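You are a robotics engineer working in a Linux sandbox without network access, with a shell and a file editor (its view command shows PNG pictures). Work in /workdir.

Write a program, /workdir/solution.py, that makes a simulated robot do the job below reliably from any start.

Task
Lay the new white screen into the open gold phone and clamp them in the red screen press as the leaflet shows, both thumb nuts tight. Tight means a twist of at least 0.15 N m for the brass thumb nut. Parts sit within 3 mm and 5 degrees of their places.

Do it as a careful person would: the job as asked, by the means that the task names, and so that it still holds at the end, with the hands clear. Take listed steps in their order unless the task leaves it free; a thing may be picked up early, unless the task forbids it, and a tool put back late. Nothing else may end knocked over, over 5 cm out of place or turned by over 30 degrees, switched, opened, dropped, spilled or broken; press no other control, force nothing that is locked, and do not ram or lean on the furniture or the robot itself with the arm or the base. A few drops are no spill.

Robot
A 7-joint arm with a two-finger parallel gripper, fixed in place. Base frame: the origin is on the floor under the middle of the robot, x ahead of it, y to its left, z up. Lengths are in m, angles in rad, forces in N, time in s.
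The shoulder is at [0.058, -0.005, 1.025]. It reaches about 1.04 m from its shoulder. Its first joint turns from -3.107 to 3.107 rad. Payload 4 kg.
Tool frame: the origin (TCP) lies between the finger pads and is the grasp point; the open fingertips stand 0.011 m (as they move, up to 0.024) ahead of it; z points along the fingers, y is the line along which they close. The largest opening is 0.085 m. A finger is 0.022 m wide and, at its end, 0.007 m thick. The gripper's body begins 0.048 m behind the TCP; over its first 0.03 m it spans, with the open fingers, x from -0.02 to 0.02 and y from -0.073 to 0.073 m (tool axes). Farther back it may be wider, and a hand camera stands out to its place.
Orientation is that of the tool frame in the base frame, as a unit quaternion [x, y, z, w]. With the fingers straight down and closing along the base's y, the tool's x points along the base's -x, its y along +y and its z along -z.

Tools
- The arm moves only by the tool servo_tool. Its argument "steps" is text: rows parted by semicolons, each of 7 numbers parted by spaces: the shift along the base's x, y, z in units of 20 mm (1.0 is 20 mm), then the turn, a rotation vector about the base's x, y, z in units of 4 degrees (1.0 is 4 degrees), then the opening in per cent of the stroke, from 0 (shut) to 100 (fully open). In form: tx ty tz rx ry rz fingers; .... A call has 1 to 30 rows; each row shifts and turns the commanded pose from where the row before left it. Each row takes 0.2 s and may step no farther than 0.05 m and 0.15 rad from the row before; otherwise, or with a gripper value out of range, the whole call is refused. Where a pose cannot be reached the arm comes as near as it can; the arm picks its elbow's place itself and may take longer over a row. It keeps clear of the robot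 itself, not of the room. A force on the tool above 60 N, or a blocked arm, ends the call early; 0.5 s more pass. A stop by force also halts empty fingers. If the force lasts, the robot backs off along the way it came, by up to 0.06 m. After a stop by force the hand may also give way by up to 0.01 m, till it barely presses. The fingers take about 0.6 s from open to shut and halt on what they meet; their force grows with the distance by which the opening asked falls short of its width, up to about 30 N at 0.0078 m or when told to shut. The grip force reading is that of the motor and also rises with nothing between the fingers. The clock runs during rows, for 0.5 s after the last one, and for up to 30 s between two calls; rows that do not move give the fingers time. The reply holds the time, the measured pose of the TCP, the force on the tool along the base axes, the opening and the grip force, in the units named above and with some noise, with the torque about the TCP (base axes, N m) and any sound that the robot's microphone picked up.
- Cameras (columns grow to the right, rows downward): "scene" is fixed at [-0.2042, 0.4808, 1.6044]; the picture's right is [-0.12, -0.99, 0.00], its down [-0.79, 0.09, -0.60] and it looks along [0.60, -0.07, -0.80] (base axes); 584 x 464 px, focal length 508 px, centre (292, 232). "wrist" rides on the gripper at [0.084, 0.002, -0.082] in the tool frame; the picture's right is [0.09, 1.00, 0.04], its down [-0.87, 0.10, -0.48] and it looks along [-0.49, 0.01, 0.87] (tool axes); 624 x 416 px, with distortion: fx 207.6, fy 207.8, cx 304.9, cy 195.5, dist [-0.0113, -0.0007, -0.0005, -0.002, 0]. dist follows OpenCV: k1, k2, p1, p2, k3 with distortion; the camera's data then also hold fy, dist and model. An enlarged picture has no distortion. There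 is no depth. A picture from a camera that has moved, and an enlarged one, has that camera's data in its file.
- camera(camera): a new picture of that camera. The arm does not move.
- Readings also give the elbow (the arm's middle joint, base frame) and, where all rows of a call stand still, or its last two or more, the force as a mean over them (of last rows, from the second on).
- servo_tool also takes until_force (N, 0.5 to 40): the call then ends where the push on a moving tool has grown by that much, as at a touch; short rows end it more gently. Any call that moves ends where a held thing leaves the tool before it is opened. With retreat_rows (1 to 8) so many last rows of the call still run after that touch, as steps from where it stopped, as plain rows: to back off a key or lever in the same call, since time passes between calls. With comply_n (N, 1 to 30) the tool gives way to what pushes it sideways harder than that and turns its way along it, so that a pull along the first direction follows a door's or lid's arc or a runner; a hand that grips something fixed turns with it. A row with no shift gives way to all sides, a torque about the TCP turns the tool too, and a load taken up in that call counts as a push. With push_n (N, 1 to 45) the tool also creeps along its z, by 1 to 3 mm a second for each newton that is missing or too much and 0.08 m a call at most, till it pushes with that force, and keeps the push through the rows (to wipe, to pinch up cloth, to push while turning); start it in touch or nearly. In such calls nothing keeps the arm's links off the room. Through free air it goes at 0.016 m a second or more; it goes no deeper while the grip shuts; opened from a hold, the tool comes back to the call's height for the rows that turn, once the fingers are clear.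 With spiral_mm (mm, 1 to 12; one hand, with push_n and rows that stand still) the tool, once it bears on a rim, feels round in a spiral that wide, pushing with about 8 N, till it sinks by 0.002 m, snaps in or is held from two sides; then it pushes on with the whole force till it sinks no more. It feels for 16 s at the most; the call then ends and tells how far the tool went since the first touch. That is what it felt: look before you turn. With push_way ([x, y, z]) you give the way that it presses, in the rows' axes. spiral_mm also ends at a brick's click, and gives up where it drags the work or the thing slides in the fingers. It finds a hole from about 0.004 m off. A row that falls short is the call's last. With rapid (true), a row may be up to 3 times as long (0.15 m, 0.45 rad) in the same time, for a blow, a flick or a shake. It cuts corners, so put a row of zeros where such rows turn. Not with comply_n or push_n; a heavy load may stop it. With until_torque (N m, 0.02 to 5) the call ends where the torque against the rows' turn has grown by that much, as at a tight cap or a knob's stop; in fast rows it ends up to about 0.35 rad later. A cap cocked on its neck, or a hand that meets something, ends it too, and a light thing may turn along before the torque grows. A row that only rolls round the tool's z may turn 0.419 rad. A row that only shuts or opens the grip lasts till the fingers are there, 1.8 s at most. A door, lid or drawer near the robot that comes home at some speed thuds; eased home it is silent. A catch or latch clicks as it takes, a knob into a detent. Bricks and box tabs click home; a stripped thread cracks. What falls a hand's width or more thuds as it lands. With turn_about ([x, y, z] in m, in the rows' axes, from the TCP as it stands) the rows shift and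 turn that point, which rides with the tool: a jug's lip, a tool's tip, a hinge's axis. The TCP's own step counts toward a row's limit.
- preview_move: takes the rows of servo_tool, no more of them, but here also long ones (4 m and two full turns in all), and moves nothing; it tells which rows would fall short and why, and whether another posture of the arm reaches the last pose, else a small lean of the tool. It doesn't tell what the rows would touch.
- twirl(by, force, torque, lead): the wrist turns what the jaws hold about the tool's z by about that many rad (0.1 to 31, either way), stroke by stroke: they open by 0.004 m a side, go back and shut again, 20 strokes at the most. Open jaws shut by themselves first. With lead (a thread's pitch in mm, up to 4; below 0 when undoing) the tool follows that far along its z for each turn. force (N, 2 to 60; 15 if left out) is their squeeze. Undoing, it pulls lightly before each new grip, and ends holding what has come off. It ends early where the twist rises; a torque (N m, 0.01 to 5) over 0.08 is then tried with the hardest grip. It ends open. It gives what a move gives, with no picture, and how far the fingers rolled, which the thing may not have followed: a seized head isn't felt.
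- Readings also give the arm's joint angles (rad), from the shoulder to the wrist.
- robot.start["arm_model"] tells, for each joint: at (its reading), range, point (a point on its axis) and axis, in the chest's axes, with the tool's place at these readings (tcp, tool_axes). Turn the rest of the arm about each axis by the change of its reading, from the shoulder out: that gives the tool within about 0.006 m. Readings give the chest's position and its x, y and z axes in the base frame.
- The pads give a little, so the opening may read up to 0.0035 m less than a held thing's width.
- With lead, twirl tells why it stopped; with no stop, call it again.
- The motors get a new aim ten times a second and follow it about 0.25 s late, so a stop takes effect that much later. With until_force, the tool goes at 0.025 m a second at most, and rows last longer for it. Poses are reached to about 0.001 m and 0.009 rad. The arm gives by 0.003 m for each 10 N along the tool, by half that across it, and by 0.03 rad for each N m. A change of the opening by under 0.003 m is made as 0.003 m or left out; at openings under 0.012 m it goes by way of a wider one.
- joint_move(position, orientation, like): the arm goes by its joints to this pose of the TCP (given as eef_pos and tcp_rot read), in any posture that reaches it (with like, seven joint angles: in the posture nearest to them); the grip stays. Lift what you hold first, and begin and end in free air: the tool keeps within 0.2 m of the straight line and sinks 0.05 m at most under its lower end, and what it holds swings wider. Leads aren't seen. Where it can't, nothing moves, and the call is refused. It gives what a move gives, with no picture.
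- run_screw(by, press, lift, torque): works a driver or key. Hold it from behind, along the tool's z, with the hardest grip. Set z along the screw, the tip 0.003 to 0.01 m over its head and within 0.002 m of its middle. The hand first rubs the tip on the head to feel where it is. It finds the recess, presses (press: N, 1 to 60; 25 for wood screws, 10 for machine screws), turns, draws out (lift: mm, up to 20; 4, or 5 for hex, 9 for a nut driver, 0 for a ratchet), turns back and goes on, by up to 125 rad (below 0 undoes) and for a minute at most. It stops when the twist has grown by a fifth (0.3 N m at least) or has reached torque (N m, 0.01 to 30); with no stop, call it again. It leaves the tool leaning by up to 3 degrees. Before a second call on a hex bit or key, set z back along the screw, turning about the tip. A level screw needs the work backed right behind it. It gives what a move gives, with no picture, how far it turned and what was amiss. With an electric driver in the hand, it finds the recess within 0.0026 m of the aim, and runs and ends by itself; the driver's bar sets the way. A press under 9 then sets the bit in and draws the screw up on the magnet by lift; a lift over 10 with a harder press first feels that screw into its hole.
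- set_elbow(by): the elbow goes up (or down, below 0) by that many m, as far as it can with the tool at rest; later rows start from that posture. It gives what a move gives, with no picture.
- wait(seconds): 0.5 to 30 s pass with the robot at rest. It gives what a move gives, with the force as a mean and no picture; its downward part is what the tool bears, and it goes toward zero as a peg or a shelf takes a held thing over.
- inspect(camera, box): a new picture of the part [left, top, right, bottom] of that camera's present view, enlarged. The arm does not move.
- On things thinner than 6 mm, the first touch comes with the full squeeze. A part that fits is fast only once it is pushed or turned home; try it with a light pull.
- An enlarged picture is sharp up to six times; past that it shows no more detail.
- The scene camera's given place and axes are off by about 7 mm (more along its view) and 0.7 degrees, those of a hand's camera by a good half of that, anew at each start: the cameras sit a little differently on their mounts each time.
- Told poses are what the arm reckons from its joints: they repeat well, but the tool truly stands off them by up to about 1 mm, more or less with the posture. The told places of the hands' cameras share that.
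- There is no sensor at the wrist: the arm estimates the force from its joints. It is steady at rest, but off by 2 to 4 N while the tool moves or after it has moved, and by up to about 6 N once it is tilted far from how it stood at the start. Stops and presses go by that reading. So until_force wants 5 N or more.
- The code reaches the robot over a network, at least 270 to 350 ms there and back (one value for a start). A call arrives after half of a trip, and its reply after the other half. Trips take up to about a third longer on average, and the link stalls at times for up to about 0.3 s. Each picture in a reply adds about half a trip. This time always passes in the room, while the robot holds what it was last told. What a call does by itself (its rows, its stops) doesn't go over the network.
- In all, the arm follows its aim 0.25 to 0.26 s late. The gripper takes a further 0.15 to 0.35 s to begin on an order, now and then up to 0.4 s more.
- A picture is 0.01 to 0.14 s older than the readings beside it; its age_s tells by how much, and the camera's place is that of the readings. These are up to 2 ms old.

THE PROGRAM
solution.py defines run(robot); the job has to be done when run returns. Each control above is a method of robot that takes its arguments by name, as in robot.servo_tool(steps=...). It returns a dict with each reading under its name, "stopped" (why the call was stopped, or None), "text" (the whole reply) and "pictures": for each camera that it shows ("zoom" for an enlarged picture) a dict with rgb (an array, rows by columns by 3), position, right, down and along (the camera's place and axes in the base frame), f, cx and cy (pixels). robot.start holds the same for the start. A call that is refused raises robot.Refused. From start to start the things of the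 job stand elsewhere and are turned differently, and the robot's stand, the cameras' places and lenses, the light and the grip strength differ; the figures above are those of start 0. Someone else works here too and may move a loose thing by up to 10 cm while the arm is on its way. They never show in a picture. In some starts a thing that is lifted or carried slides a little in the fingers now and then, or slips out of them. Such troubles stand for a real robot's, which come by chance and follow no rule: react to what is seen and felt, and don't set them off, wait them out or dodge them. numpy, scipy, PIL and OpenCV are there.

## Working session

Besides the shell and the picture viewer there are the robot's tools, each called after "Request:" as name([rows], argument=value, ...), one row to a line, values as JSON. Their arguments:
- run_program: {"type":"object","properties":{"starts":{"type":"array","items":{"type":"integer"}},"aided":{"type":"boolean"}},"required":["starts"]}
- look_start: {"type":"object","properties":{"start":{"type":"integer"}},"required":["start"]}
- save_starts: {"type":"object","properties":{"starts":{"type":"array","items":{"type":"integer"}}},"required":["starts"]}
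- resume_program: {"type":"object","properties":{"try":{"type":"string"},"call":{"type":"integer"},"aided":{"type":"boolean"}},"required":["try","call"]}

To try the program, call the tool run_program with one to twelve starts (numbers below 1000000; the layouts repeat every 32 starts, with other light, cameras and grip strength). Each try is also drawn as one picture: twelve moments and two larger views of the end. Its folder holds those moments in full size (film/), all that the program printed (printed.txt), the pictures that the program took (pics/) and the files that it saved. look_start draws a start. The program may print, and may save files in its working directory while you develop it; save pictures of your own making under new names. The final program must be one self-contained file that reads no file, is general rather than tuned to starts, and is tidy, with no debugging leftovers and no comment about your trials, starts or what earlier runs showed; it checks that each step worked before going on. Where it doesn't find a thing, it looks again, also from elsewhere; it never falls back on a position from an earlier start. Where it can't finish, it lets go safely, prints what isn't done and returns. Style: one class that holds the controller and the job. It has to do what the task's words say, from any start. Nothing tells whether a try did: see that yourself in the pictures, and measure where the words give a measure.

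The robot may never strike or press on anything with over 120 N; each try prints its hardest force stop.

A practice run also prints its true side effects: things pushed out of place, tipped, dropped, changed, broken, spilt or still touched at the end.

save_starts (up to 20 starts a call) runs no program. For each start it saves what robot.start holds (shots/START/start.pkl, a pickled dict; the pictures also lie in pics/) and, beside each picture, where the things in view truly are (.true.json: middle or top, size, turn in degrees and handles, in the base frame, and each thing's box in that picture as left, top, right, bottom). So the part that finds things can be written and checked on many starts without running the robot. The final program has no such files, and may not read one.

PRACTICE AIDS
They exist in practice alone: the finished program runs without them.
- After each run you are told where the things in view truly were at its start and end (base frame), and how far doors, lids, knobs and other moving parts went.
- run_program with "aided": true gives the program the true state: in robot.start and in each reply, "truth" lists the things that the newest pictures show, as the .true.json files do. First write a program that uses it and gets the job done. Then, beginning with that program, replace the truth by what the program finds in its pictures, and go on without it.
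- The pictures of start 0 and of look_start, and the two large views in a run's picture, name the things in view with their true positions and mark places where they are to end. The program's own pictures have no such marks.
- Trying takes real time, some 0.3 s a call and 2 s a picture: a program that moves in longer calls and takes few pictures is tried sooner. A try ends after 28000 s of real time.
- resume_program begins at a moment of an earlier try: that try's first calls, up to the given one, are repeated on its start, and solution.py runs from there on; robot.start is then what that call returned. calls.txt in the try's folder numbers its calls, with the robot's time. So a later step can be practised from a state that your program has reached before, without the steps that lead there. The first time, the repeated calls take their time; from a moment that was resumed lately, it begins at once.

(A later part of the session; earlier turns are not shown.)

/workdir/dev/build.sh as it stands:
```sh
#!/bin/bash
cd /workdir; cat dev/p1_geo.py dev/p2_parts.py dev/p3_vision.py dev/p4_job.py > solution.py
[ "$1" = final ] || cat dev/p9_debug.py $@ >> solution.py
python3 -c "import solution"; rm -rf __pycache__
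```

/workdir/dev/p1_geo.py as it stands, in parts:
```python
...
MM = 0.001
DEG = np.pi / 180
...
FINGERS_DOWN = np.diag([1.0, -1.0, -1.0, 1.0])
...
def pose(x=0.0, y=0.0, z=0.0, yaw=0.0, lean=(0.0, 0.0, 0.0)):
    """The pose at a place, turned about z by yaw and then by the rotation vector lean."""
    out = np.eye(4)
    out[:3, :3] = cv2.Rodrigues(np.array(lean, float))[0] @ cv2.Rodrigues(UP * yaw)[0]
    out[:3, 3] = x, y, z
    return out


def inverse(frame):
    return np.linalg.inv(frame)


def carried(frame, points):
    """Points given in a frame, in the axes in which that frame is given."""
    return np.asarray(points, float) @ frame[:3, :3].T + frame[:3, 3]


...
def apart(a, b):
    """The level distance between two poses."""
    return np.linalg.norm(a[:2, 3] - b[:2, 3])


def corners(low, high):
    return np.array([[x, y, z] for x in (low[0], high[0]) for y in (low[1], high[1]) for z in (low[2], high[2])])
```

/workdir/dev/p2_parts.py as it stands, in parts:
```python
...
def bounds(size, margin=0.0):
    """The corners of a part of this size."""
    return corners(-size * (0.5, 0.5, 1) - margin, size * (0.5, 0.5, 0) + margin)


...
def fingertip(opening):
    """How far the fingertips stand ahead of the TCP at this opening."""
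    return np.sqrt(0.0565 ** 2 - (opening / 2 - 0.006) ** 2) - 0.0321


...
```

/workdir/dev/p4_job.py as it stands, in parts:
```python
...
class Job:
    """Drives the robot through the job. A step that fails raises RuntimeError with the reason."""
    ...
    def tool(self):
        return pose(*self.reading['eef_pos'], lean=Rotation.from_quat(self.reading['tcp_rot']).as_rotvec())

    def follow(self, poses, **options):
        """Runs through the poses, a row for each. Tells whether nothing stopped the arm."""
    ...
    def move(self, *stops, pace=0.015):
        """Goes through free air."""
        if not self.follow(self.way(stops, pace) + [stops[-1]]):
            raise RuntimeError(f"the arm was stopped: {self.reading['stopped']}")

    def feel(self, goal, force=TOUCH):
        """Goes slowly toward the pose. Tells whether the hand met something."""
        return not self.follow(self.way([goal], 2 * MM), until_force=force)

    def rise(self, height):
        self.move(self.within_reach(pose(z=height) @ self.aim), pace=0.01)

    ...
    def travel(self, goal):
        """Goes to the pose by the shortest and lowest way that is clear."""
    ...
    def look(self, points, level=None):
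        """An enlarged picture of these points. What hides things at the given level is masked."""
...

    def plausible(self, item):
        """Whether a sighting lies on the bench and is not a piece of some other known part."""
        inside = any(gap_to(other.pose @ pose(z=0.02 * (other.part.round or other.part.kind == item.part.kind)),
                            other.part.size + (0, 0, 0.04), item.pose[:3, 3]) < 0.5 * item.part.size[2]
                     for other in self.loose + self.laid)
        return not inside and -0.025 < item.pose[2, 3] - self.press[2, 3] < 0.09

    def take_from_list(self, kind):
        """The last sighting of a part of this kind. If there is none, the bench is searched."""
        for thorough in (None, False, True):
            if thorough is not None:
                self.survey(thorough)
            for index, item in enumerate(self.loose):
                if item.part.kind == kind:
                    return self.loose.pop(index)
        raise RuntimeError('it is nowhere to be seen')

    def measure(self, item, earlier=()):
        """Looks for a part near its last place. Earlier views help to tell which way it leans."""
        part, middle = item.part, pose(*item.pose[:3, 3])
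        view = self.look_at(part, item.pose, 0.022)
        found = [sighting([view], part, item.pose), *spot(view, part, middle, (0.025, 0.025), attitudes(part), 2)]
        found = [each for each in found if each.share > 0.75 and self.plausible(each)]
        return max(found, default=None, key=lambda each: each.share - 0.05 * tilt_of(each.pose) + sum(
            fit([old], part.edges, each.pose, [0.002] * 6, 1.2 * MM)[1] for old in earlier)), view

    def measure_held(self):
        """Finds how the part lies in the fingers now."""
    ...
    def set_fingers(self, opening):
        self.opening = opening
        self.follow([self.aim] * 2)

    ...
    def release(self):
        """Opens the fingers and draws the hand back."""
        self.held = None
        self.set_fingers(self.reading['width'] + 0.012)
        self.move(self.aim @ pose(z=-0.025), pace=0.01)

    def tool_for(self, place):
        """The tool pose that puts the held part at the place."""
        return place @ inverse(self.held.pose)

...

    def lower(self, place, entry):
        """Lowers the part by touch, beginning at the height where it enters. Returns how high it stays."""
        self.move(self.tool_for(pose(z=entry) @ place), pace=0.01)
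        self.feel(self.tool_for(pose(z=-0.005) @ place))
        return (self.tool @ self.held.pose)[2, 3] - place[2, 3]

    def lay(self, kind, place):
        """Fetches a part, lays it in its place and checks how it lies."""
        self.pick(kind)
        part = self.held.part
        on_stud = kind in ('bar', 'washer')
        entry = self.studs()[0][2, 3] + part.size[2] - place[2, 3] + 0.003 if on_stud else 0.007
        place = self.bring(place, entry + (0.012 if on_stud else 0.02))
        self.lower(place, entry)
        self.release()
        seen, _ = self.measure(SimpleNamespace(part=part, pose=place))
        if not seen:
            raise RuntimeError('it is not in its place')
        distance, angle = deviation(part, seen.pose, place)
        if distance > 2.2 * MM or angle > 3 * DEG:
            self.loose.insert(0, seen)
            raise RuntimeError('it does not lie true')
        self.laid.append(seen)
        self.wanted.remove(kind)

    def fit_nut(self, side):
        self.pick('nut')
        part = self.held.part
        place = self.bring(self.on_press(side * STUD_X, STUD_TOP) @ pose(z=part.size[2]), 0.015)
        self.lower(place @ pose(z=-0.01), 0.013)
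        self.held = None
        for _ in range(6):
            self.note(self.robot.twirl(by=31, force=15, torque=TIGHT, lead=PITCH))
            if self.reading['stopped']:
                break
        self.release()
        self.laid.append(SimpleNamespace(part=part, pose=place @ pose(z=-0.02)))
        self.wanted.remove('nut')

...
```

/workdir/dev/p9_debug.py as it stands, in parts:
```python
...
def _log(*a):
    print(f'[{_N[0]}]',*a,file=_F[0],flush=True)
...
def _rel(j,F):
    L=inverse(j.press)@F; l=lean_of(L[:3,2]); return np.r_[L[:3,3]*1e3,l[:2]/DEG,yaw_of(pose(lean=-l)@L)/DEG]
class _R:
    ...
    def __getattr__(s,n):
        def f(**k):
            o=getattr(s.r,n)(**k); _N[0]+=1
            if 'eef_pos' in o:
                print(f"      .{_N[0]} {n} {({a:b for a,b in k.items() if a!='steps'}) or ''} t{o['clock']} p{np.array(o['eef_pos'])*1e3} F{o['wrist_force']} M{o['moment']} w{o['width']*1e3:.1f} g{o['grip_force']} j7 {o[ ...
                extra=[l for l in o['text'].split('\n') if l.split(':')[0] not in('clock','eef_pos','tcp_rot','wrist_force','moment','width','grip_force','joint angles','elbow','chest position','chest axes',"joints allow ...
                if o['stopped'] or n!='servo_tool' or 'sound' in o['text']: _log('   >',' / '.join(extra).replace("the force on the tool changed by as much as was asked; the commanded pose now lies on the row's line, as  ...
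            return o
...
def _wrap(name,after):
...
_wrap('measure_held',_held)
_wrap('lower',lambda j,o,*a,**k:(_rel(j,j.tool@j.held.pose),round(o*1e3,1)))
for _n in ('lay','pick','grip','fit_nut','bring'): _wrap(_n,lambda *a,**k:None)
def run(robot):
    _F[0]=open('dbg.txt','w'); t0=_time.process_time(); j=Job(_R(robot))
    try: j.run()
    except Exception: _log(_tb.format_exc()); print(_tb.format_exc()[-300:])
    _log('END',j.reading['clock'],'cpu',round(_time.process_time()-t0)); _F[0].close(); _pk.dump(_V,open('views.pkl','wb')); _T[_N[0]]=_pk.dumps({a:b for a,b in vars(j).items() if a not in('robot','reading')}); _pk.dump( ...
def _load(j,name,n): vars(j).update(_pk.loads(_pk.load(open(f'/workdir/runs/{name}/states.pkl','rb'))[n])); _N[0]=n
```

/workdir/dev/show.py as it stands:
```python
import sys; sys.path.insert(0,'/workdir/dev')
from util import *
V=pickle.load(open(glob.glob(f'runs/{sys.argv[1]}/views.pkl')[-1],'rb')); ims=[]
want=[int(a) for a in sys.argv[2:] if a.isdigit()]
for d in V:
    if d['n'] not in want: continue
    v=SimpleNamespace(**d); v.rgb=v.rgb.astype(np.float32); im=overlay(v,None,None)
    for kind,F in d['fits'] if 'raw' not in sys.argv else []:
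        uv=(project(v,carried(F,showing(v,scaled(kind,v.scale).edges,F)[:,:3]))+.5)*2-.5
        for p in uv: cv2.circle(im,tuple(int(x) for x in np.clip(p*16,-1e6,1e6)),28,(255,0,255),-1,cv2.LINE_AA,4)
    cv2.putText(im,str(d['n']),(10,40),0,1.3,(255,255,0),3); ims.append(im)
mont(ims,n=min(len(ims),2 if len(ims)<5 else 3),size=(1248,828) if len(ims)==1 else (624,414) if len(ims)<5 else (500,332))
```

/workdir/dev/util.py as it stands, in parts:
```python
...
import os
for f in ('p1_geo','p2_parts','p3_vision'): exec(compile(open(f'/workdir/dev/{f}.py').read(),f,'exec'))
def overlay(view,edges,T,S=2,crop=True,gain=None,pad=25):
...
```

Request:
run_program(starts=[0], aided=true)

```text
start 0: the program ran to its end; ended at 143 s after 75 calls; force stops 0; side effects: none; picture: runs/011_start0/film.png
truly, at the start (base frame, m): green silicone mould middle [0.275, 0.553, 0.779], turned 45.0 degrees; open gold phone middle [0.482, 0.322, 0.777], turned 61.0 degrees; new white screen middle [0.156, 0.675, 0.775], turned 33.0 degrees; blue foam pad middle [0.197, 0.607, 0.778], turned 23.0 degrees; silver pressure plate middle [0.549, 0.275, 0.777], turned -128.0 degrees; yellow cross bar middle [0.344, 0.403, 0.778], turned -45.0 degrees; white washer middle [0.624, 0.26, 0.776], turned -36.0 degrees; white washer middle [0.651, 0.224, 0.776], turned 120.0 degrees; brass thumb nut middle [0.666, 0.325, 0.769], turned -169.0 degrees; brass thumb nut middle [0.613, 0.086, 0.769], turned -10.0 degrees; water bottle cap middle [0.773, 0.27, 0.928], turned -43.0 degrees; water bottle middle [0.773, 0.27, 0.847], turned -43.0 degrees
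truly, at the end (base frame, m): green silicone mould middle [0.404, 0.463, 0.787], turned 135.0 degrees; open gold phone middle [0.404, 0.463, 0.793], turned -45.0 degrees; new white screen middle [0.404, 0.463, 0.796], turned -45.0 degrees; blue foam pad middle [0.197, 0.607, 0.778], turned 23.0 degrees; silver pressure plate middle [0.549, 0.275, 0.777], turned -128.0 degrees; yellow cross bar middle [0.344, 0.403, 0.778], turned -45.0 degrees; white washer middle [0.624, 0.26, 0.776], turned -36.0 degrees; white washer middle [0.651, 0.224, 0.776], turned 120.0 degrees; brass thumb nut middle [0.666, 0.325, 0.769], turned -169.0 degrees; brass thumb nut middle [0.613, 0.086, 0.769], turned -10.0 degrees; red screen press middle [0.404, 0.464, 0.806], turned -45.0 degrees; long black board middle [0.384, 0.444, 0.768], turned -45.0 degrees; leaflet middle [0.493, 0.602, 0.894], turned -45.0 degrees; screen cloth middle [0.735, 0.409, 0.762], its own corners [[0.627, 0.407, 0.762], [0.734, 0.305, 0.762], [0.838, 0.41, 0.762], [0.731, 0.511, 0.762]], 100% lying open; white phone middle [0.271, 0.811, 0.765], turned 45.0 degrees; battery tester middle [0.568, 0.818, 0.802], turned -45.0 degrees
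truly, parts that move: UV lamp start key slides from 0 (shut) to 1 (open) mm: -0 at the start, -0 to -0 on the way, -0 at the end; warming plate dial turns from 0 (shut) to 180 (open) degrees: 106.6 at the start, 106.6 to 106.6 on the way, 106.6 at the end; warming plate switch turns from -14 (shut) to 14 (open) degrees: -14 at the start, -14 to -14 on the way, -14 at the end; UV lamp drawer slides from 0 (shut) to 154 (open) mm: 0 at the start, 0 to 0 on the way, 0 at the end
self.lay(kind, self.on_press(0, height))
    ~~~~~~~~^^^^^^^^^^^^^^^^^^^^^^^^^^^^^^^^
  File "solution.py", line 899, in f
    try: o=orig(j,*a,**k)
           ~~~~^^^^^^^^^^
  File "solution.py", line 839, in lay
    raise RuntimeError('it is not in its place')
RuntimeError: it is not in its place
```

```bash
cd /workdir && grep -v '^   ' runs/011_start0/dbg.txt | cut -c1-150 | tail -n +5; python3 dev/show.py 011_start0 $(grep -E 'measure' runs/011_start0/dbg.txt | sed 's/^\[\([0-9]*\)\].*/\1/' | sed -n '4,5p;9,10p;14,15p')
```

```text
[18] -- pick mould
[24] survey (False,) 
[26] measure mould [-154.6  -27.9    3.3   -0.2    0.    90. ] q0.93
[28] measure mould [-154.8  -27.2    2.8   -0.5   -0.1   90. ] q0.99
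[33] measure_held mould [ 8.2 -0.3 11.   0.2 -0.3  0.2] q0.99 w61.9/62.2
[33] -- bring
[35] measure_held mould [ 7.6 -0.2 11.   0.2 -0.4  0.1] q0.97 w61.9/62.2
[38]    > stopped in row 6: force | 
[38] lower [  -0.2    0.    11.2    0.2   -0.2 -179.7] 1.0
[41] measure mould [  -0.    -0.2   10.8   -0.1   -0.2 -179.8] q0.91
[41] -- lay phone
[41] -- pick phone
[43] measure phone [155.4 -45.8   0.3  -0.    0.  105.6] q1.00
[45] measure phone [155.5 -45.7  -0.2  -0.    0.  105.6] q1.00
[50] measure_held phone [-0.2  0.   6.6  0.  -0.1  0.1] q0.99 w56.8/57.2
[50] -- bring
[52] measure_held phone [-0.4 -0.2  6.4  0.  -0.2  0.1] q0.99 w56.8/57.2
[55]    > stopped in row 5: force | 
[55] lower [-0.4 -0.3 16.7  0.  -0.2 -0.2] 3.1
[58] measure phone [ 0.1 -0.7 15.3  0.  -1.2 -0.1] q1.00
[58] -- lay screen
[58] -- pick screen
[60] measure screen [-325.6  -25.1   -4.3   -0.1   -0.    78. ] q0.95
[62] measure screen [-325.7  -25.1   -4.5   -0.    -0.    77.9] q0.92
[67] measure_held screen [ 0.1 -0.4  3.4 -0.3 -0.1  0.2] q1.00 w53.6/53.6
[67] -- bring
[69] measure_held screen [ 0.1 -0.2  3.2 -0.4 -0.2  0.2] q1.00 w53.6/53.6
[72]    > stopped in row 6: force | 
[72] lower [-0.4 -0.1 18.5 -0.3 -0.1 -0.1] 3.3
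[75] measure None
[75] FAIL lay it is not in its place
[75] Traceback (most recent call last):
  File "solution.py", line 926, in run
  File "solution.py", line 865, in run
  File "solution.py", line 899, in f
  File "solution.py", line 839, in lay
RuntimeError: it is not in its place

[75] END 142.2 cpu 12
```

View /workdir/v/a.png

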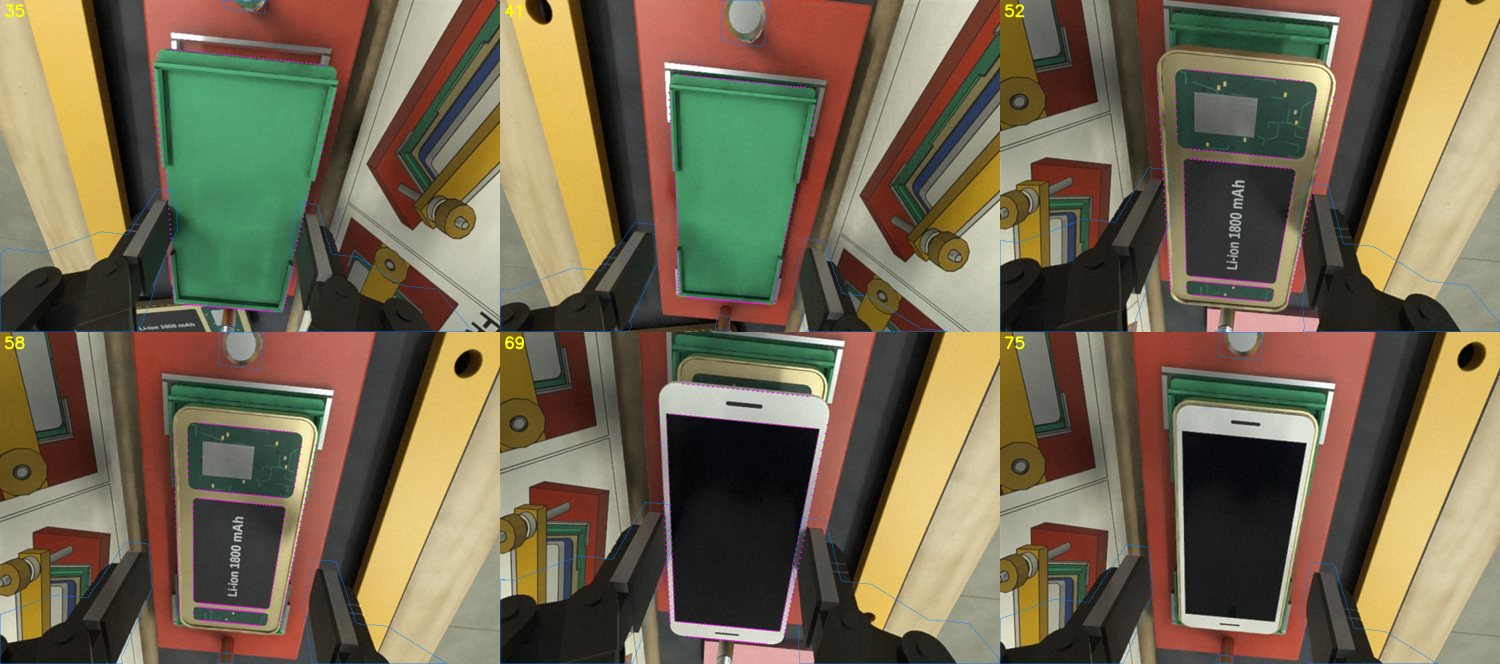

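```bash
cd /workdir && cat > dev/ed.py <<'E'
class Ed:
    def __init__(s,f): s.f=f'/workdir/dev/{f}.py'; s.s=open(s.f).read()
    def rep(s,a,b):
        assert s.s.count(a)==1,(s.s.count(a),a); s.s=s.s.replace(a,b); s.save()
    def cut(s,a,b,new=''):
        i=s.s.index(a); j=s.s.index(b,i+1) if b else len(s.s); s.s=s.s[:i]+new+s.s[j:]; s.save()
    def save(s): open(s.f,'w').write(s.s)
E
python3 - <<'E'
import sys; sys.path.insert(0,'dev')
from ed import Ed
e=Ed('p4_job')
e.cut('    def plausible','    def take_from','''    def plausible(self, item):
        """Whether a sighting is clear, lies on the bench and is not a part that is known already."""
        known = any(other.part.kind == item.part.kind and apart(other.pose, item.pose) < 0.7 * item.part.size[1]
                    for other in self.loose + self.laid)
        return item.share > 0.8 and not known and -0.025 < item.pose[2, 3] - self.press[2, 3] < 0.09

''')
e.rep("if each.share > 0.75 and self.plausible(each)","if self.plausible(each)")
e.cut('    def lower','    def lay','''    def rub(self, radius):
        """Circles with the part under light pressure, so that it slips off a rim or a chamfer."""
        middle = pose(z=-1.5 * MM) @ self.aim
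        circle = [pose(radius * np.cos(turn), radius * np.sin(turn)) @ middle for turn in np.arange(14) * 36 * DEG]
        self.follow([*circle, middle])

    def lower(self, place):
        """Lowers the part by touch to the place."""
        for radius in (0.9 * MM, 1.4 * MM, 2 * MM, None):
            self.feel(self.tool_for(pose(z=-0.003) @ place))
            if not radius or (self.tool @ self.held.pose - place)[2, 3] < 1.3 * MM:
                break
            self.rub(radius)

    def insert(self, place, entry):
        """Lowers the part from that height. If one end stays up, it tries again toward the other end."""
        for _ in range(4):
            self.move(self.tool_for(pose(z=entry) @ place), pace=0.01)
            self.lower(place)
            self.measure_held()
            lies = self.tool @ self.held.pose
            if carried(lies, bounds(self.held.part.size))[:, 2].max() < place[2, 3] + 2 * MM:
                return
            downhill = lies[:2, 2] / max(np.linalg.norm(lies[:2, 2]), 0.5 * DEG)
            place = pose(*0.7 * MM * downhill) @ place

''')
e.rep('''        self.lower(place, entry)
        self.release()
''','''        if on_stud:
            self.insert(pose(z=entry - 0.008) @ place, 0.008)
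            self.lower(place)
        else:
            self.insert(place, entry)
        self.release()
''')
e.rep("self.lower(place @ pose(z=-0.01), 0.013)","self.lower(place @ pose(z=-0.01))")
d=Ed('p9_debug')
d.rep("_wrap('lower',lambda j,o,*a,**k:(_rel(j,j.tool@j.held.pose),round(o*1e3,1)))","_wrap('feel',lambda j,o,*a,**k:(_rel(j,j.tool@j.held.pose),o,j.reading['wrist_force']) if j.held else None)\n_wrap('rub',lambda j,o,*a,**k:(_rel(j,j.tool@j.held.pose),j.reading['wrist_force']))")
d.rep("if o['stopped'] or n!='servo_tool' or 'sound' in o['text']:","if (o['stopped'] and 'as much as was asked' not in o['stopped']) or n!='servo_tool' or 'sound' in o['text'] or 'heard' in o['text']:")
d.rep("print(_tb.format_exc()[-300:])","print(_tb.format_exc()[-90:])")
E
dev/build.sh
```

```text
(no output)
```

Request:
run_program(starts=[0], aided=true)

```text
start 0: the program ran to its end; ended at 135 s after 73 calls; force stops 0; side effects: sp screen is still touched; picture: runs/012_start0/film.png
truly, at the start (base frame, m): green silicone mould middle [0.275, 0.553, 0.779], turned 45.0 degrees; open gold phone middle [0.482, 0.322, 0.777], turned 61.0 degrees; new white screen middle [0.156, 0.675, 0.775], turned 33.0 degrees; blue foam pad middle [0.197, 0.607, 0.778], turned 23.0 degrees; silver pressure plate middle [0.549, 0.275, 0.777], turned -128.0 degrees; yellow cross bar middle [0.344, 0.403, 0.778], turned -45.0 degrees; white washer middle [0.624, 0.26, 0.776], turned -36.0 degrees; white washer middle [0.651, 0.224, 0.776], turned 120.0 degrees; brass thumb nut middle [0.666, 0.325, 0.769], turned -169.0 degrees; brass thumb nut middle [0.613, 0.086, 0.769], turned -10.0 degrees; water bottle cap middle [0.773, 0.27, 0.928], turned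 -43.0 degrees; water bottle middle [0.773, 0.27, 0.847], turned -43.0 degrees
truly, at the end (base frame, m): open gold phone middle [0.405, 0.464, 0.792], turned -45.0 degrees; new white screen middle [0.154, 0.678, 0.776], turned 33.0 degrees; blue foam pad middle [0.197, 0.607, 0.778], turned 23.0 degrees; yellow cross bar middle [0.344, 0.403, 0.778], turned -45.0 degrees; white washer middle [0.651, 0.224, 0.776], turned 120.0 degrees; brass thumb nut middle [0.666, 0.325, 0.769], turned -169.0 degrees; brass thumb nut middle [0.613, 0.086, 0.769], turned -10.0 degrees; white phone middle [0.271, 0.811, 0.765], turned 45.0 degrees; charger lead middle [0.261, 0.937, 0.765]; warming plate dial middle [0.363, 0.902, 0.801], turned to 106.6 degrees (shut 0.0, open 180.0); warming plate switch middle [0.41, 0.865, 0.801], turned to -14.0 degrees (shut -14.0, open 14.0); long black board middle [0.384, 0.444, 0.768], turned -45.0 degrees; red screen press middle [0.404, 0.464, 0.806], turned -45.0 degrees; leaflet middle [0.493, 0.602, 0.894], turned -45.0 degrees; screen warming plate middle [0.416, 0.985, 0.81], turned -45.0 degrees; battery tester middle [0.568, 0.818, 0.802], turned -45.0 degrees
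truly, parts that move: UV lamp start key slides from 0 (shut) to 1 (open) mm: -0 at the start, -0 to -0 on the way, -0 at the end; warming plate dial turns from 0 (shut) to 180 (open) degrees: 106.6 at the start, 106.6 to 106.6 on the way, 106.6 at the end; warming plate switch turns from -14 (shut) to 14 (open) degrees: -14 at the start, -14 to -14 on the way, -14 at the end; UV lamp drawer slides from 0 (shut) to 154 (open) mm: 0 at the start, 0 to 0 on the way, 0 at the end
 grip
    raise RuntimeError('the fingers missed it')
RuntimeError: the fingers missed it
```

```bash
cd /workdir && grep -v '^   ' runs/012_start0/dbg.txt | cut -c1-150 | sed -n '9,32p'; grep -E '^      \.(69|7.) ' runs/012_start0/dbg.txt | cut -c1-170; python3 - <<'E'
import cv2
a=cv2.imread('/workdir/runs/012_start0/film.png')[600:,640:]; cv2.imwrite('/workdir/v/a.png',a)
E
```

```text
[35] measure_held mould [ 9.3 -0.1 10.5 -0.1 -0.1 -0.3] q0.98 w61.9/62.1
[37] measure_held mould [ 9.   0.1  9.8 -0.1 -0.1 -0.3] q0.98 w61.9/62.1
[39] measure_held mould [ 8.9  0.  10.1 -0.  -0.1 -0.2] q0.98 w61.9/62.1
[42] feel [ -0.3  -0.2  10.5  -0.1  -0.1 179.6] True [0.0, -0.4, 0.8]
[43] measure_held mould [ 8.3 -0.4 10.3 -0.1 -0.1 -0.1] q0.92 w61.9/62.1
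[46] measure mould [  0.2   0.   10.6  -0.   -0.2 179.7] q0.91
[46] -- lay phone
[46] -- pick phone
[48] measure phone [155.8 -45.6   0.2   0.   -0.  105.6] q1.00
[50] measure phone [155.6 -45.6  -0.1   0.    0.  105.6] q0.99
[55] measure_held phone [-0.4  0.   5.8 -0.7  0.5  0.3] q0.98 w56.8/57.1
[55] -- bring
[57] measure_held phone [-0.6 -0.4  5.8 -0.8  0.4  0.2] q0.99 w56.8/57.1
[60] feel [-0.4  0.1 16.3 -0.  -0.4 -0.1] True [-0.3, -1.3, 0.7]
[61] rub [-0.4  0.2 15.   0.1 -0.3  0. ] [-0.2, -0.6, -1.5]
[62] feel [-0.5  0.6 14.2 -0.1  0.   0. ] False [-0.1, -0.6, 3.2]
[63] measure_held phone [-0.3 -0.1  5.6 -0.8  0.3  0.2] q0.98 w56.8/57.1
[66] measure phone [-0.1  0.7 14.1 -0.1 -0.1  0. ] q0.99
[66] -- lay screen
[66] -- pick screen
[68] measure screen [-325.6  -25.6   -4.5   -0.    -0.1   78. ] q0.96
[70] measure screen [-325.5  -25.6   -4.5   -0.    -0.1   78. ] q0.91
[73] FAIL grip the fingers missed it
[73] Traceback (most recent call last):
      .69 servo_tool  t129.3 p[156.  675.7 816.6] F[-0.2, -0.6, -0.4] M[0.24, 0.01, 0.09] w77.5 g0.0 j7 -0.88
      .71 servo_tool  t131.9 p[155.8 675.9 801.8] F[-0.3, -0.8, 0.2] M[0.31, 0.11, 0.05] w63.6 g0.1 j7 -0.881
      .72 servo_tool {'until_force': 6.0} t133.5 p[155.8 675.8 793.7] F[-0.8, -0.7, 0.0] M[0.33, -0.06, 0.09] w63.6 g0.0 j7 -0.881
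      .73 servo_tool  t135.2 p[156.5 676.5 796.9] F[0.1, -0.8, 3.4] M[0.41, -0.04, 0.01] w48.1 g1.7 j7 -0.883
```

View /workdir/v/a.png

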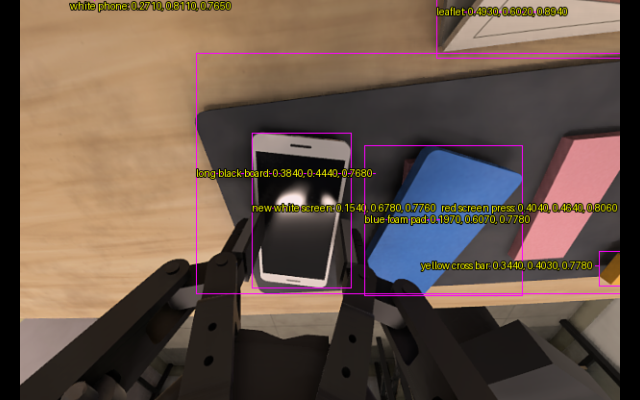

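```bash
cd /workdir && cat > dev/x0.py <<'E'
_init=Job.__init__
def _i(j,r):
    if 'wrist' not in r.start['pictures']: r.start['pictures']['wrist']=r.r.camera(camera='wrist')['pictures']['wrist']
    if 'eef_pos' not in r.start: r.start.update({k:v for k,v in r.r.wait(seconds=.5).items() if k!='pictures'})
    _init(j,r)
Job.__init__=_i
E
cat > dev/x1.py <<'E'
def _x(j):
    _load(j,'012_start0',66); r=j.robot
    item=j.take_from_list('screen'); part=item.part
    for depth,steps in ((3.1,(3.5,0,-3.5,-7)),(3.1,(-6,)),(2.2,(3.5,0,-3.5,-7)),(4.5,(-6,)),(3.1,(-6,)),(2.2,(-6,)),(1.5,(3.5,0,-3.5,-7)),(3.1,(-6,))):
        j.opening=part.size[1]+.02
        G=lambda:min((item.pose@pose(0,0,fingertip(part.size[1])-depth*MM,y)@FINGERS_DOWN for y in (0,np.pi)),key=j.strain)
        j.travel(G()@pose(z=-.03)); item=j.measure(item)[0]; g=G()
        j.opening=part.size[1]+.01; j.move(g@pose(z=-.008)); j.feel(g); o=[]
        for s in (10,*steps):
            if s!=10: j.set_fingers(part.size[1]+s*MM)
            L=inverse(item.pose)@j.tool; w=j.reading['width']
            o.append(f"w{w*1e3:.1f} g{j.reading['grip_force']} y{L[1,3]*1e3:.1f} d{(fingertip(w)-L[2,3])*1e3:.1f} Fz{j.reading['wrist_force'][2]}")
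            if s==3.5: j.look(carried(j.tool,corners((-.015,-.04,0.01),(.015,.04,.022))))
        _log('TRIAL',depth,' | '.join(o)); j.release()
Job.run=_x
E
dev/build.sh dev/x0.py dev/x1.py
```

```text
(no output)
```

Request:
resume_program(try="012_start0", call=66)

```text
start 0: the program ran to its end; ended at 228 s after 69 calls; force stops 0; side effects: none; picture: runs/013_start0/film.png
truly, at the start (base frame, m): green silicone mould middle [0.275, 0.553, 0.779], turned 45.0 degrees; open gold phone middle [0.482, 0.322, 0.777], turned 61.0 degrees; new white screen middle [0.156, 0.675, 0.775], turned 33.0 degrees; blue foam pad middle [0.197, 0.607, 0.778], turned 23.0 degrees; silver pressure plate middle [0.549, 0.275, 0.777], turned -128.0 degrees; yellow cross bar middle [0.344, 0.403, 0.778], turned -45.0 degrees; white washer middle [0.624, 0.26, 0.776], turned -36.0 degrees; white washer middle [0.651, 0.224, 0.776], turned 120.0 degrees; brass thumb nut middle [0.666, 0.325, 0.769], turned -169.0 degrees; brass thumb nut middle [0.613, 0.086, 0.769], turned -10.0 degrees; water bottle cap middle [0.773, 0.27, 0.928], turned -43.0 degrees; water bottle middle [0.773, 0.27, 0.847], turned -43.0 degrees
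truly, at the end (base frame, m): green silicone mould middle [0.405, 0.464, 0.787], turned 135.0 degrees; open gold phone middle [0.405, 0.464, 0.792], turned -45.0 degrees; new white screen middle [0.145, 0.695, 0.774], turned 37.0 degrees; blue foam pad middle [0.197, 0.607, 0.778], turned 23.0 degrees; silver pressure plate middle [0.549, 0.275, 0.777], turned -128.0 degrees; yellow cross bar middle [0.344, 0.403, 0.778], turned -45.0 degrees; white washer middle [0.624, 0.26, 0.776], turned -36.0 degrees; white washer middle [0.651, 0.224, 0.776], turned 120.0 degrees; brass thumb nut middle [0.666, 0.325, 0.769], turned -169.0 degrees; brass thumb nut middle [0.613, 0.086, 0.769], turned -10.0 degrees; white phone middle [0.271, 0.811, 0.765], turned 45.0 degrees; charger lead middle [0.261, 0.937, 0.765]; warming plate switch middle [0.41, 0.865, 0.801], turned to -14.0 degrees (shut -14.0, open 14.0); long black board middle [0.384, 0.444, 0.768], turned -45.0 degrees; red screen press middle [0.404, 0.464, 0.806], turned -45.0 degrees; leaflet middle [0.493, 0.602, 0.894], turned -45.0 degrees
truly, parts that move: UV lamp start key slides from 0 (shut) to 1 (open) mm: -0 at the start, -0 to -0 on the way, -0 at the end; warming plate dial turns from 0 (shut) to 180 (open) degrees: 106.6 at the start, 106.6 to 106.6 on the way, 106.6 at the end; warming plate switch turns from -14 (shut) to 14 (open) degrees: -14 at the start, -14 to -14 on the way, -14 at the end; UV lamp drawer slides from 0 (shut) to 154 (open) mm: 0 at the start, 0 to 0 on the way, 0 at the end
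```

```bash
cd /workdir && grep -v '^   ' runs/013_start0/dbg.txt | cut -c1-220 | tail -20
```

```text
[68] measure screen [-325.6  -25.8   -4.6   -0.    -0.1   78. ] q0.93
[75] TRIAL 3.1 w63.6 g0.1 y0.3 d1.1 Fz-0.2 | w56.4 g0.0 y0.3 d2.8 Fz-0.2 | w53.6 g0.2 y0.3 d3.4 Fz-0.1 | w53.6 g16.4 y0.3 d3.3 Fz0.3 | w53.6 g22.7 y0.3 d3.2 Fz-0.1
[79] measure screen [-325.4  -25.8   -4.4   -0.    -0.1   78. ] q0.93
[82] TRIAL 3.1 w62.9 g0.2 y-0.6 d1.1 Fz0.3 | w47.1 g0.8 y0.0 d3.0 Fz2.7
[86] measure screen [-330.3  -24.    -4.5   -0.    -0.1   80.4] q0.93
[93] TRIAL 2.2 w63.3 g0.1 y-0.0 d0.5 Fz0.2 | w57.2 g0.1 y-0.1 d2.0 Fz0.2 | w53.6 g1.0 y-0.1 d2.6 Fz0.2 | w47.1 g2.2 y0.2 d1.5 Fz4.3 | w46.0 g0.1 y0.2 d3.5 Fz0.8
[97] measure screen [-335.8  -22.2   -4.5   -0.    -0.1   80.9] q0.90
[100] TRIAL 4.5 w62.9 g0.1 y0.0 d2.5 Fz0.1 | w53.6 g17.7 y-0.0 d4.7 Fz0.2
[104] measure screen [-335.6  -22.1   -4.6    0.    -0.1   80.9] q0.92
[107] TRIAL 3.1 w62.9 g0.0 y0.3 d1.1 Fz0.3 | w47.1 g0.8 y0.1 d3.6 Fz2.1
[111] measure screen [-338.7  -20.9   -4.6   -0.    -0.1   81.4] q0.90
[114] TRIAL 2.2 w63.3 g0.0 y0.5 d0.3 Fz0.2 | w47.1 g0.0 y0.5 d3.7 Fz0.0
[118] measure screen [-342.1  -20.5   -4.4   -0.    -0.1   81.1] q0.91
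[125] TRIAL 1.5 w62.9 g0.1 y-0.4 d-0.4 Fz0.2 | w57.2 g0.1 y-0.4 d0.7 Fz0.2 | w53.2 g0.0 y-0.4 d1.5 Fz0.3 | w50.0 g0.4 y-0.4 d2.1 Fz0.7 | w47.1 g0.0 y-0.4 d2.7 Fz0.5
[129] measure screen [-346.6  -19.9   -5.5   -0.   -11.1   81.2] q0.92
[132] TRIAL 3.1 w63.3 g0.0 y-3.4 d-0.8 Fz0.2 | w47.1 g0.2 y-3.6 d1.9 Fz2.6
[134] END 227.8 cpu 1
```

```bash
cd /workdir && cat > dev/x1.py <<'E'
def _x(j):
    _load(j,'012_start0',66); r=j.robot
    def st(top):
        w=j.reading['width']; return f"w{w*1e3:.1f} g{j.reading['grip_force']} d{(top-j.tool[2,3]+fingertip(w))*1e3:.1f} Fz{j.reading['wrist_force'][2]}"
    R=lambda z:j.press@pose(-.155,-.055,z,90*DEG)@FINGERS_DOWN
    j.opening=.012; j.travel(R(.04)); j.feel(R(0.01)); top=j.tool[2,3]-fingertip(j.reading['width']); _log('riser',(top-j.press[2,3])*1e3)
    W=.036
    for d in (5,3,2,1.5,1,.5):
        j.opening=W+.015; j.move(R(.025)); j.move(R(top-j.press[2,3]+fingertip(W)-d*MM)); a=st(top); j.set_fingers(W-.008); _log('RISER',d,a,'|',st(top))
        if d==5: W=j.reading['width']
        j.set_fingers(W+.015)
    j.rise(.04)
    item=j.take_from_list('screen'); part=item.part
    G=lambda depth:min((item.pose@pose(0,0,fingertip(part.size[1])-depth*MM,y)@FINGERS_DOWN for y in (0,np.pi)),key=j.strain)
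    j.opening=part.size[1]+.012; j.travel(G(-30)); j.feel(G(5)); j.set_fingers(part.size[1]-.006); j.rise(.03)
    j.move(pose(*(j.press[:3,:3]@[-.095,0,0]))@j.aim); j.feel(pose(z=-.05)@j.aim); item.pose=pose(*(j.press[:3,:3]@[-.095,0,-.012]))@item.pose; j.release()
    for depth,steps in ((2.7,(-6,)),(3.5,(-6,)),(2.7,(3.5,0,-3.5,-7)),(4.5,(-6,)),(2,(-6,)),(2,(3.5,0,-3.5,-7))):
        j.opening=part.size[1]+.02
        j.travel(G(-30)); item=j.measure(item)[0]; g=G(depth)
        j.opening=part.size[1]+.01; j.move(g@pose(z=-.008)); j.feel(g); o=[]
        for s in (10,*steps):
            if s!=10: j.set_fingers(part.size[1]+s*MM)
            o.append(st(item.pose[2,3]))
        j.rise(.006); o.append(st(item.pose[2,3])); j.move(g)
        _log('TRIAL',depth,' | '.join(o)); j.release()
Job.run=_x
E
dev/build.sh dev/x0.py dev/x1.py; python3 dev/show.py 013_start0 72 90 raw
```

```text
(no output)
```

Request:
resume_program(try="012_start0", call=66)

```text
start 0: the program ran to its end; ended at 291 s after 96 calls; force stops 0; side effects: none; picture: runs/014_start0/film.png
truly, at the start (base frame, m): green silicone mould middle [0.275, 0.553, 0.779], turned 45.0 degrees; open gold phone middle [0.482, 0.322, 0.777], turned 61.0 degrees; new white screen middle [0.156, 0.675, 0.775], turned 33.0 degrees; blue foam pad middle [0.197, 0.607, 0.778], turned 23.0 degrees; silver pressure plate middle [0.549, 0.275, 0.777], turned -128.0 degrees; yellow cross bar middle [0.344, 0.403, 0.778], turned -45.0 degrees; white washer middle [0.624, 0.26, 0.776], turned -36.0 degrees; white washer middle [0.651, 0.224, 0.776], turned 120.0 degrees; brass thumb nut middle [0.666, 0.325, 0.769], turned -169.0 degrees; brass thumb nut middle [0.613, 0.086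, 0.769], turned -10.0 degrees; water bottle cap middle [0.773, 0.27, 0.928], turned -43.0 degrees; water bottle middle [0.773, 0.27, 0.847], turned -43.0 degrees
truly, at the end (base frame, m): green silicone mould middle [0.405, 0.464, 0.787], turned 135.0 degrees; open gold phone middle [0.405, 0.464, 0.792], turned -45.0 degrees; new white screen middle [0.103, 0.727, 0.766], turned 33.0 degrees; blue foam pad middle [0.197, 0.607, 0.778], turned 23.0 degrees; silver pressure plate middle [0.549, 0.275, 0.777], turned -128.0 degrees; yellow cross bar middle [0.344, 0.403, 0.778], turned -45.0 degrees; white washer middle [0.624, 0.26, 0.776], turned -36.0 degrees; white washer middle [0.651, 0.224, 0.776], turned 120.0 degrees; brass thumb nut middle [0.666, 0.325, 0.769], turned -169.0 degrees; brass thumb nut middle [0.613, 0.086, 0.769], turned -10.0 degrees; white phone middle [0.271, 0.811, 0.765], turned 45.0 degrees; warming plate switch middle [0.41, 0.865, 0.801], turned to -14.0 degrees (shut -14.0, open 14.0); long black board middle [0.384, 0.444, 0.768], turned -45.0 degrees; red screen press middle [0.404, 0.464, 0.806], turned -45.0 degrees; leaflet middle [0.493, 0.602, 0.894], turned -45.0 degrees; screen warming plate middle [0.416, 0.985, 0.81], turned -45.0 degrees
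truly, parts that move: warming plate switch turns from -14 (shut) to 14 (open) degrees: -14 at the start, -14 to -14 on the way, -14 at the end; warming plate dial turns from 0 (shut) to 180 (open) degrees: 106.6 at the start, 106.6 to 106.6 on the way, 106.6 at the end
```

```bash
cd /workdir && grep -v '^   ' runs/014_start0/dbg.txt | cut -c1-220 | tail -22
```

```text
[68] riser -8.190272294319456
[71] RISER 5 w50.3 g0.1 d3.5 Fz1.6 | w34.8 g23.9 d5.3 Fz2.2
[75] RISER 3 w49.6 g0.0 d0.9 Fz0.4 | w34.8 g29.8 d2.9 Fz0.4
[79] RISER 2 w49.6 g0.0 d0.2 Fz0.0 | w26.4 g0.1 d-0.2 Fz4.3
[83] RISER 1.5 w49.6 g0.1 d-0.1 Fz-0.6 | w26.8 g0.0 d0.0 Fz3.3
[87] RISER 1 w49.6 g0.0 d-0.7 Fz-1.0 | w26.8 g0.1 d-0.2 Fz2.3
[91] RISER 0.5 w49.6 g0.0 d-1.8 Fz0.5 | w26.8 g0.3 d-0.1 Fz3.5
[103] measure screen [-399.3  -26.5  -13.5   -0.    -5.8   78. ] q0.99
[108] TRIAL 2.7 w62.9 g0.0 d-3.2 Fz0.7 | w46.7 g0.1 d-0.7 Fz0.2 | w46.7 g0.1 d-4.7 Fz-1.3
[112] measure screen [-399.1  -26.3  -13.2   -0.1   -6.    78. ] q0.98
[117] TRIAL 3.5 w62.9 g0.0 d-16.1 Fz0.1 | w46.7 g0.0 d-12.9 Fz0.0 | w46.7 g0.0 d-16.9 Fz-0.3
[121] measure screen [-399.   -26.2  -13.4   -0.    -6.    78. ] q0.99
[129] TRIAL 2.7 w62.9 g0.0 d-21.7 Fz1.0 | w56.8 g0.1 d-20.5 Fz0.3 | w52.8 g0.1 d-19.6 Fz0.3 | w50.0 g0.0 d-19.1 Fz0.3 | w46.0 g0.0 d-18.4 Fz0.3 | w46.0 g0.0 d-21.5 Fz-0.3
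[133] measure screen [-398.9  -26.2  -13.4   -0.    -6.    78. ] q0.98
[138] TRIAL 4.5 w62.9 g0.1 d-20.8 Fz0.2 | w46.7 g0.1 d-17.4 Fz0.5 | w46.7 g0.1 d-21.3 Fz0.7
[142] measure screen [-398.9  -26.2  -13.4   -0.    -6.    78. ] q0.99
[147] TRIAL 2 w62.9 g0.0 d-22.1 Fz0.0 | w46.7 g0.1 d-19.0 Fz0.0 | w46.7 g0.0 d-22.7 Fz-0.9
[151] measure screen [-399.1  -26.2  -13.4   -0.    -5.9   78. ] q0.98
[159] TRIAL 2 w62.9 g0.1 d-24.2 Fz0.2 | w56.8 g0.2 d-22.9 Fz0.3 | w52.8 g0.0 d-22.1 Fz0.3 | w50.0 g0.0 d-21.5 Fz0.3 | w46.0 g0.1 d-20.9 Fz0.3 | w46.0 g0.0 d-23.7 Fz-0.5
[161] END 290.6 cpu 1
```

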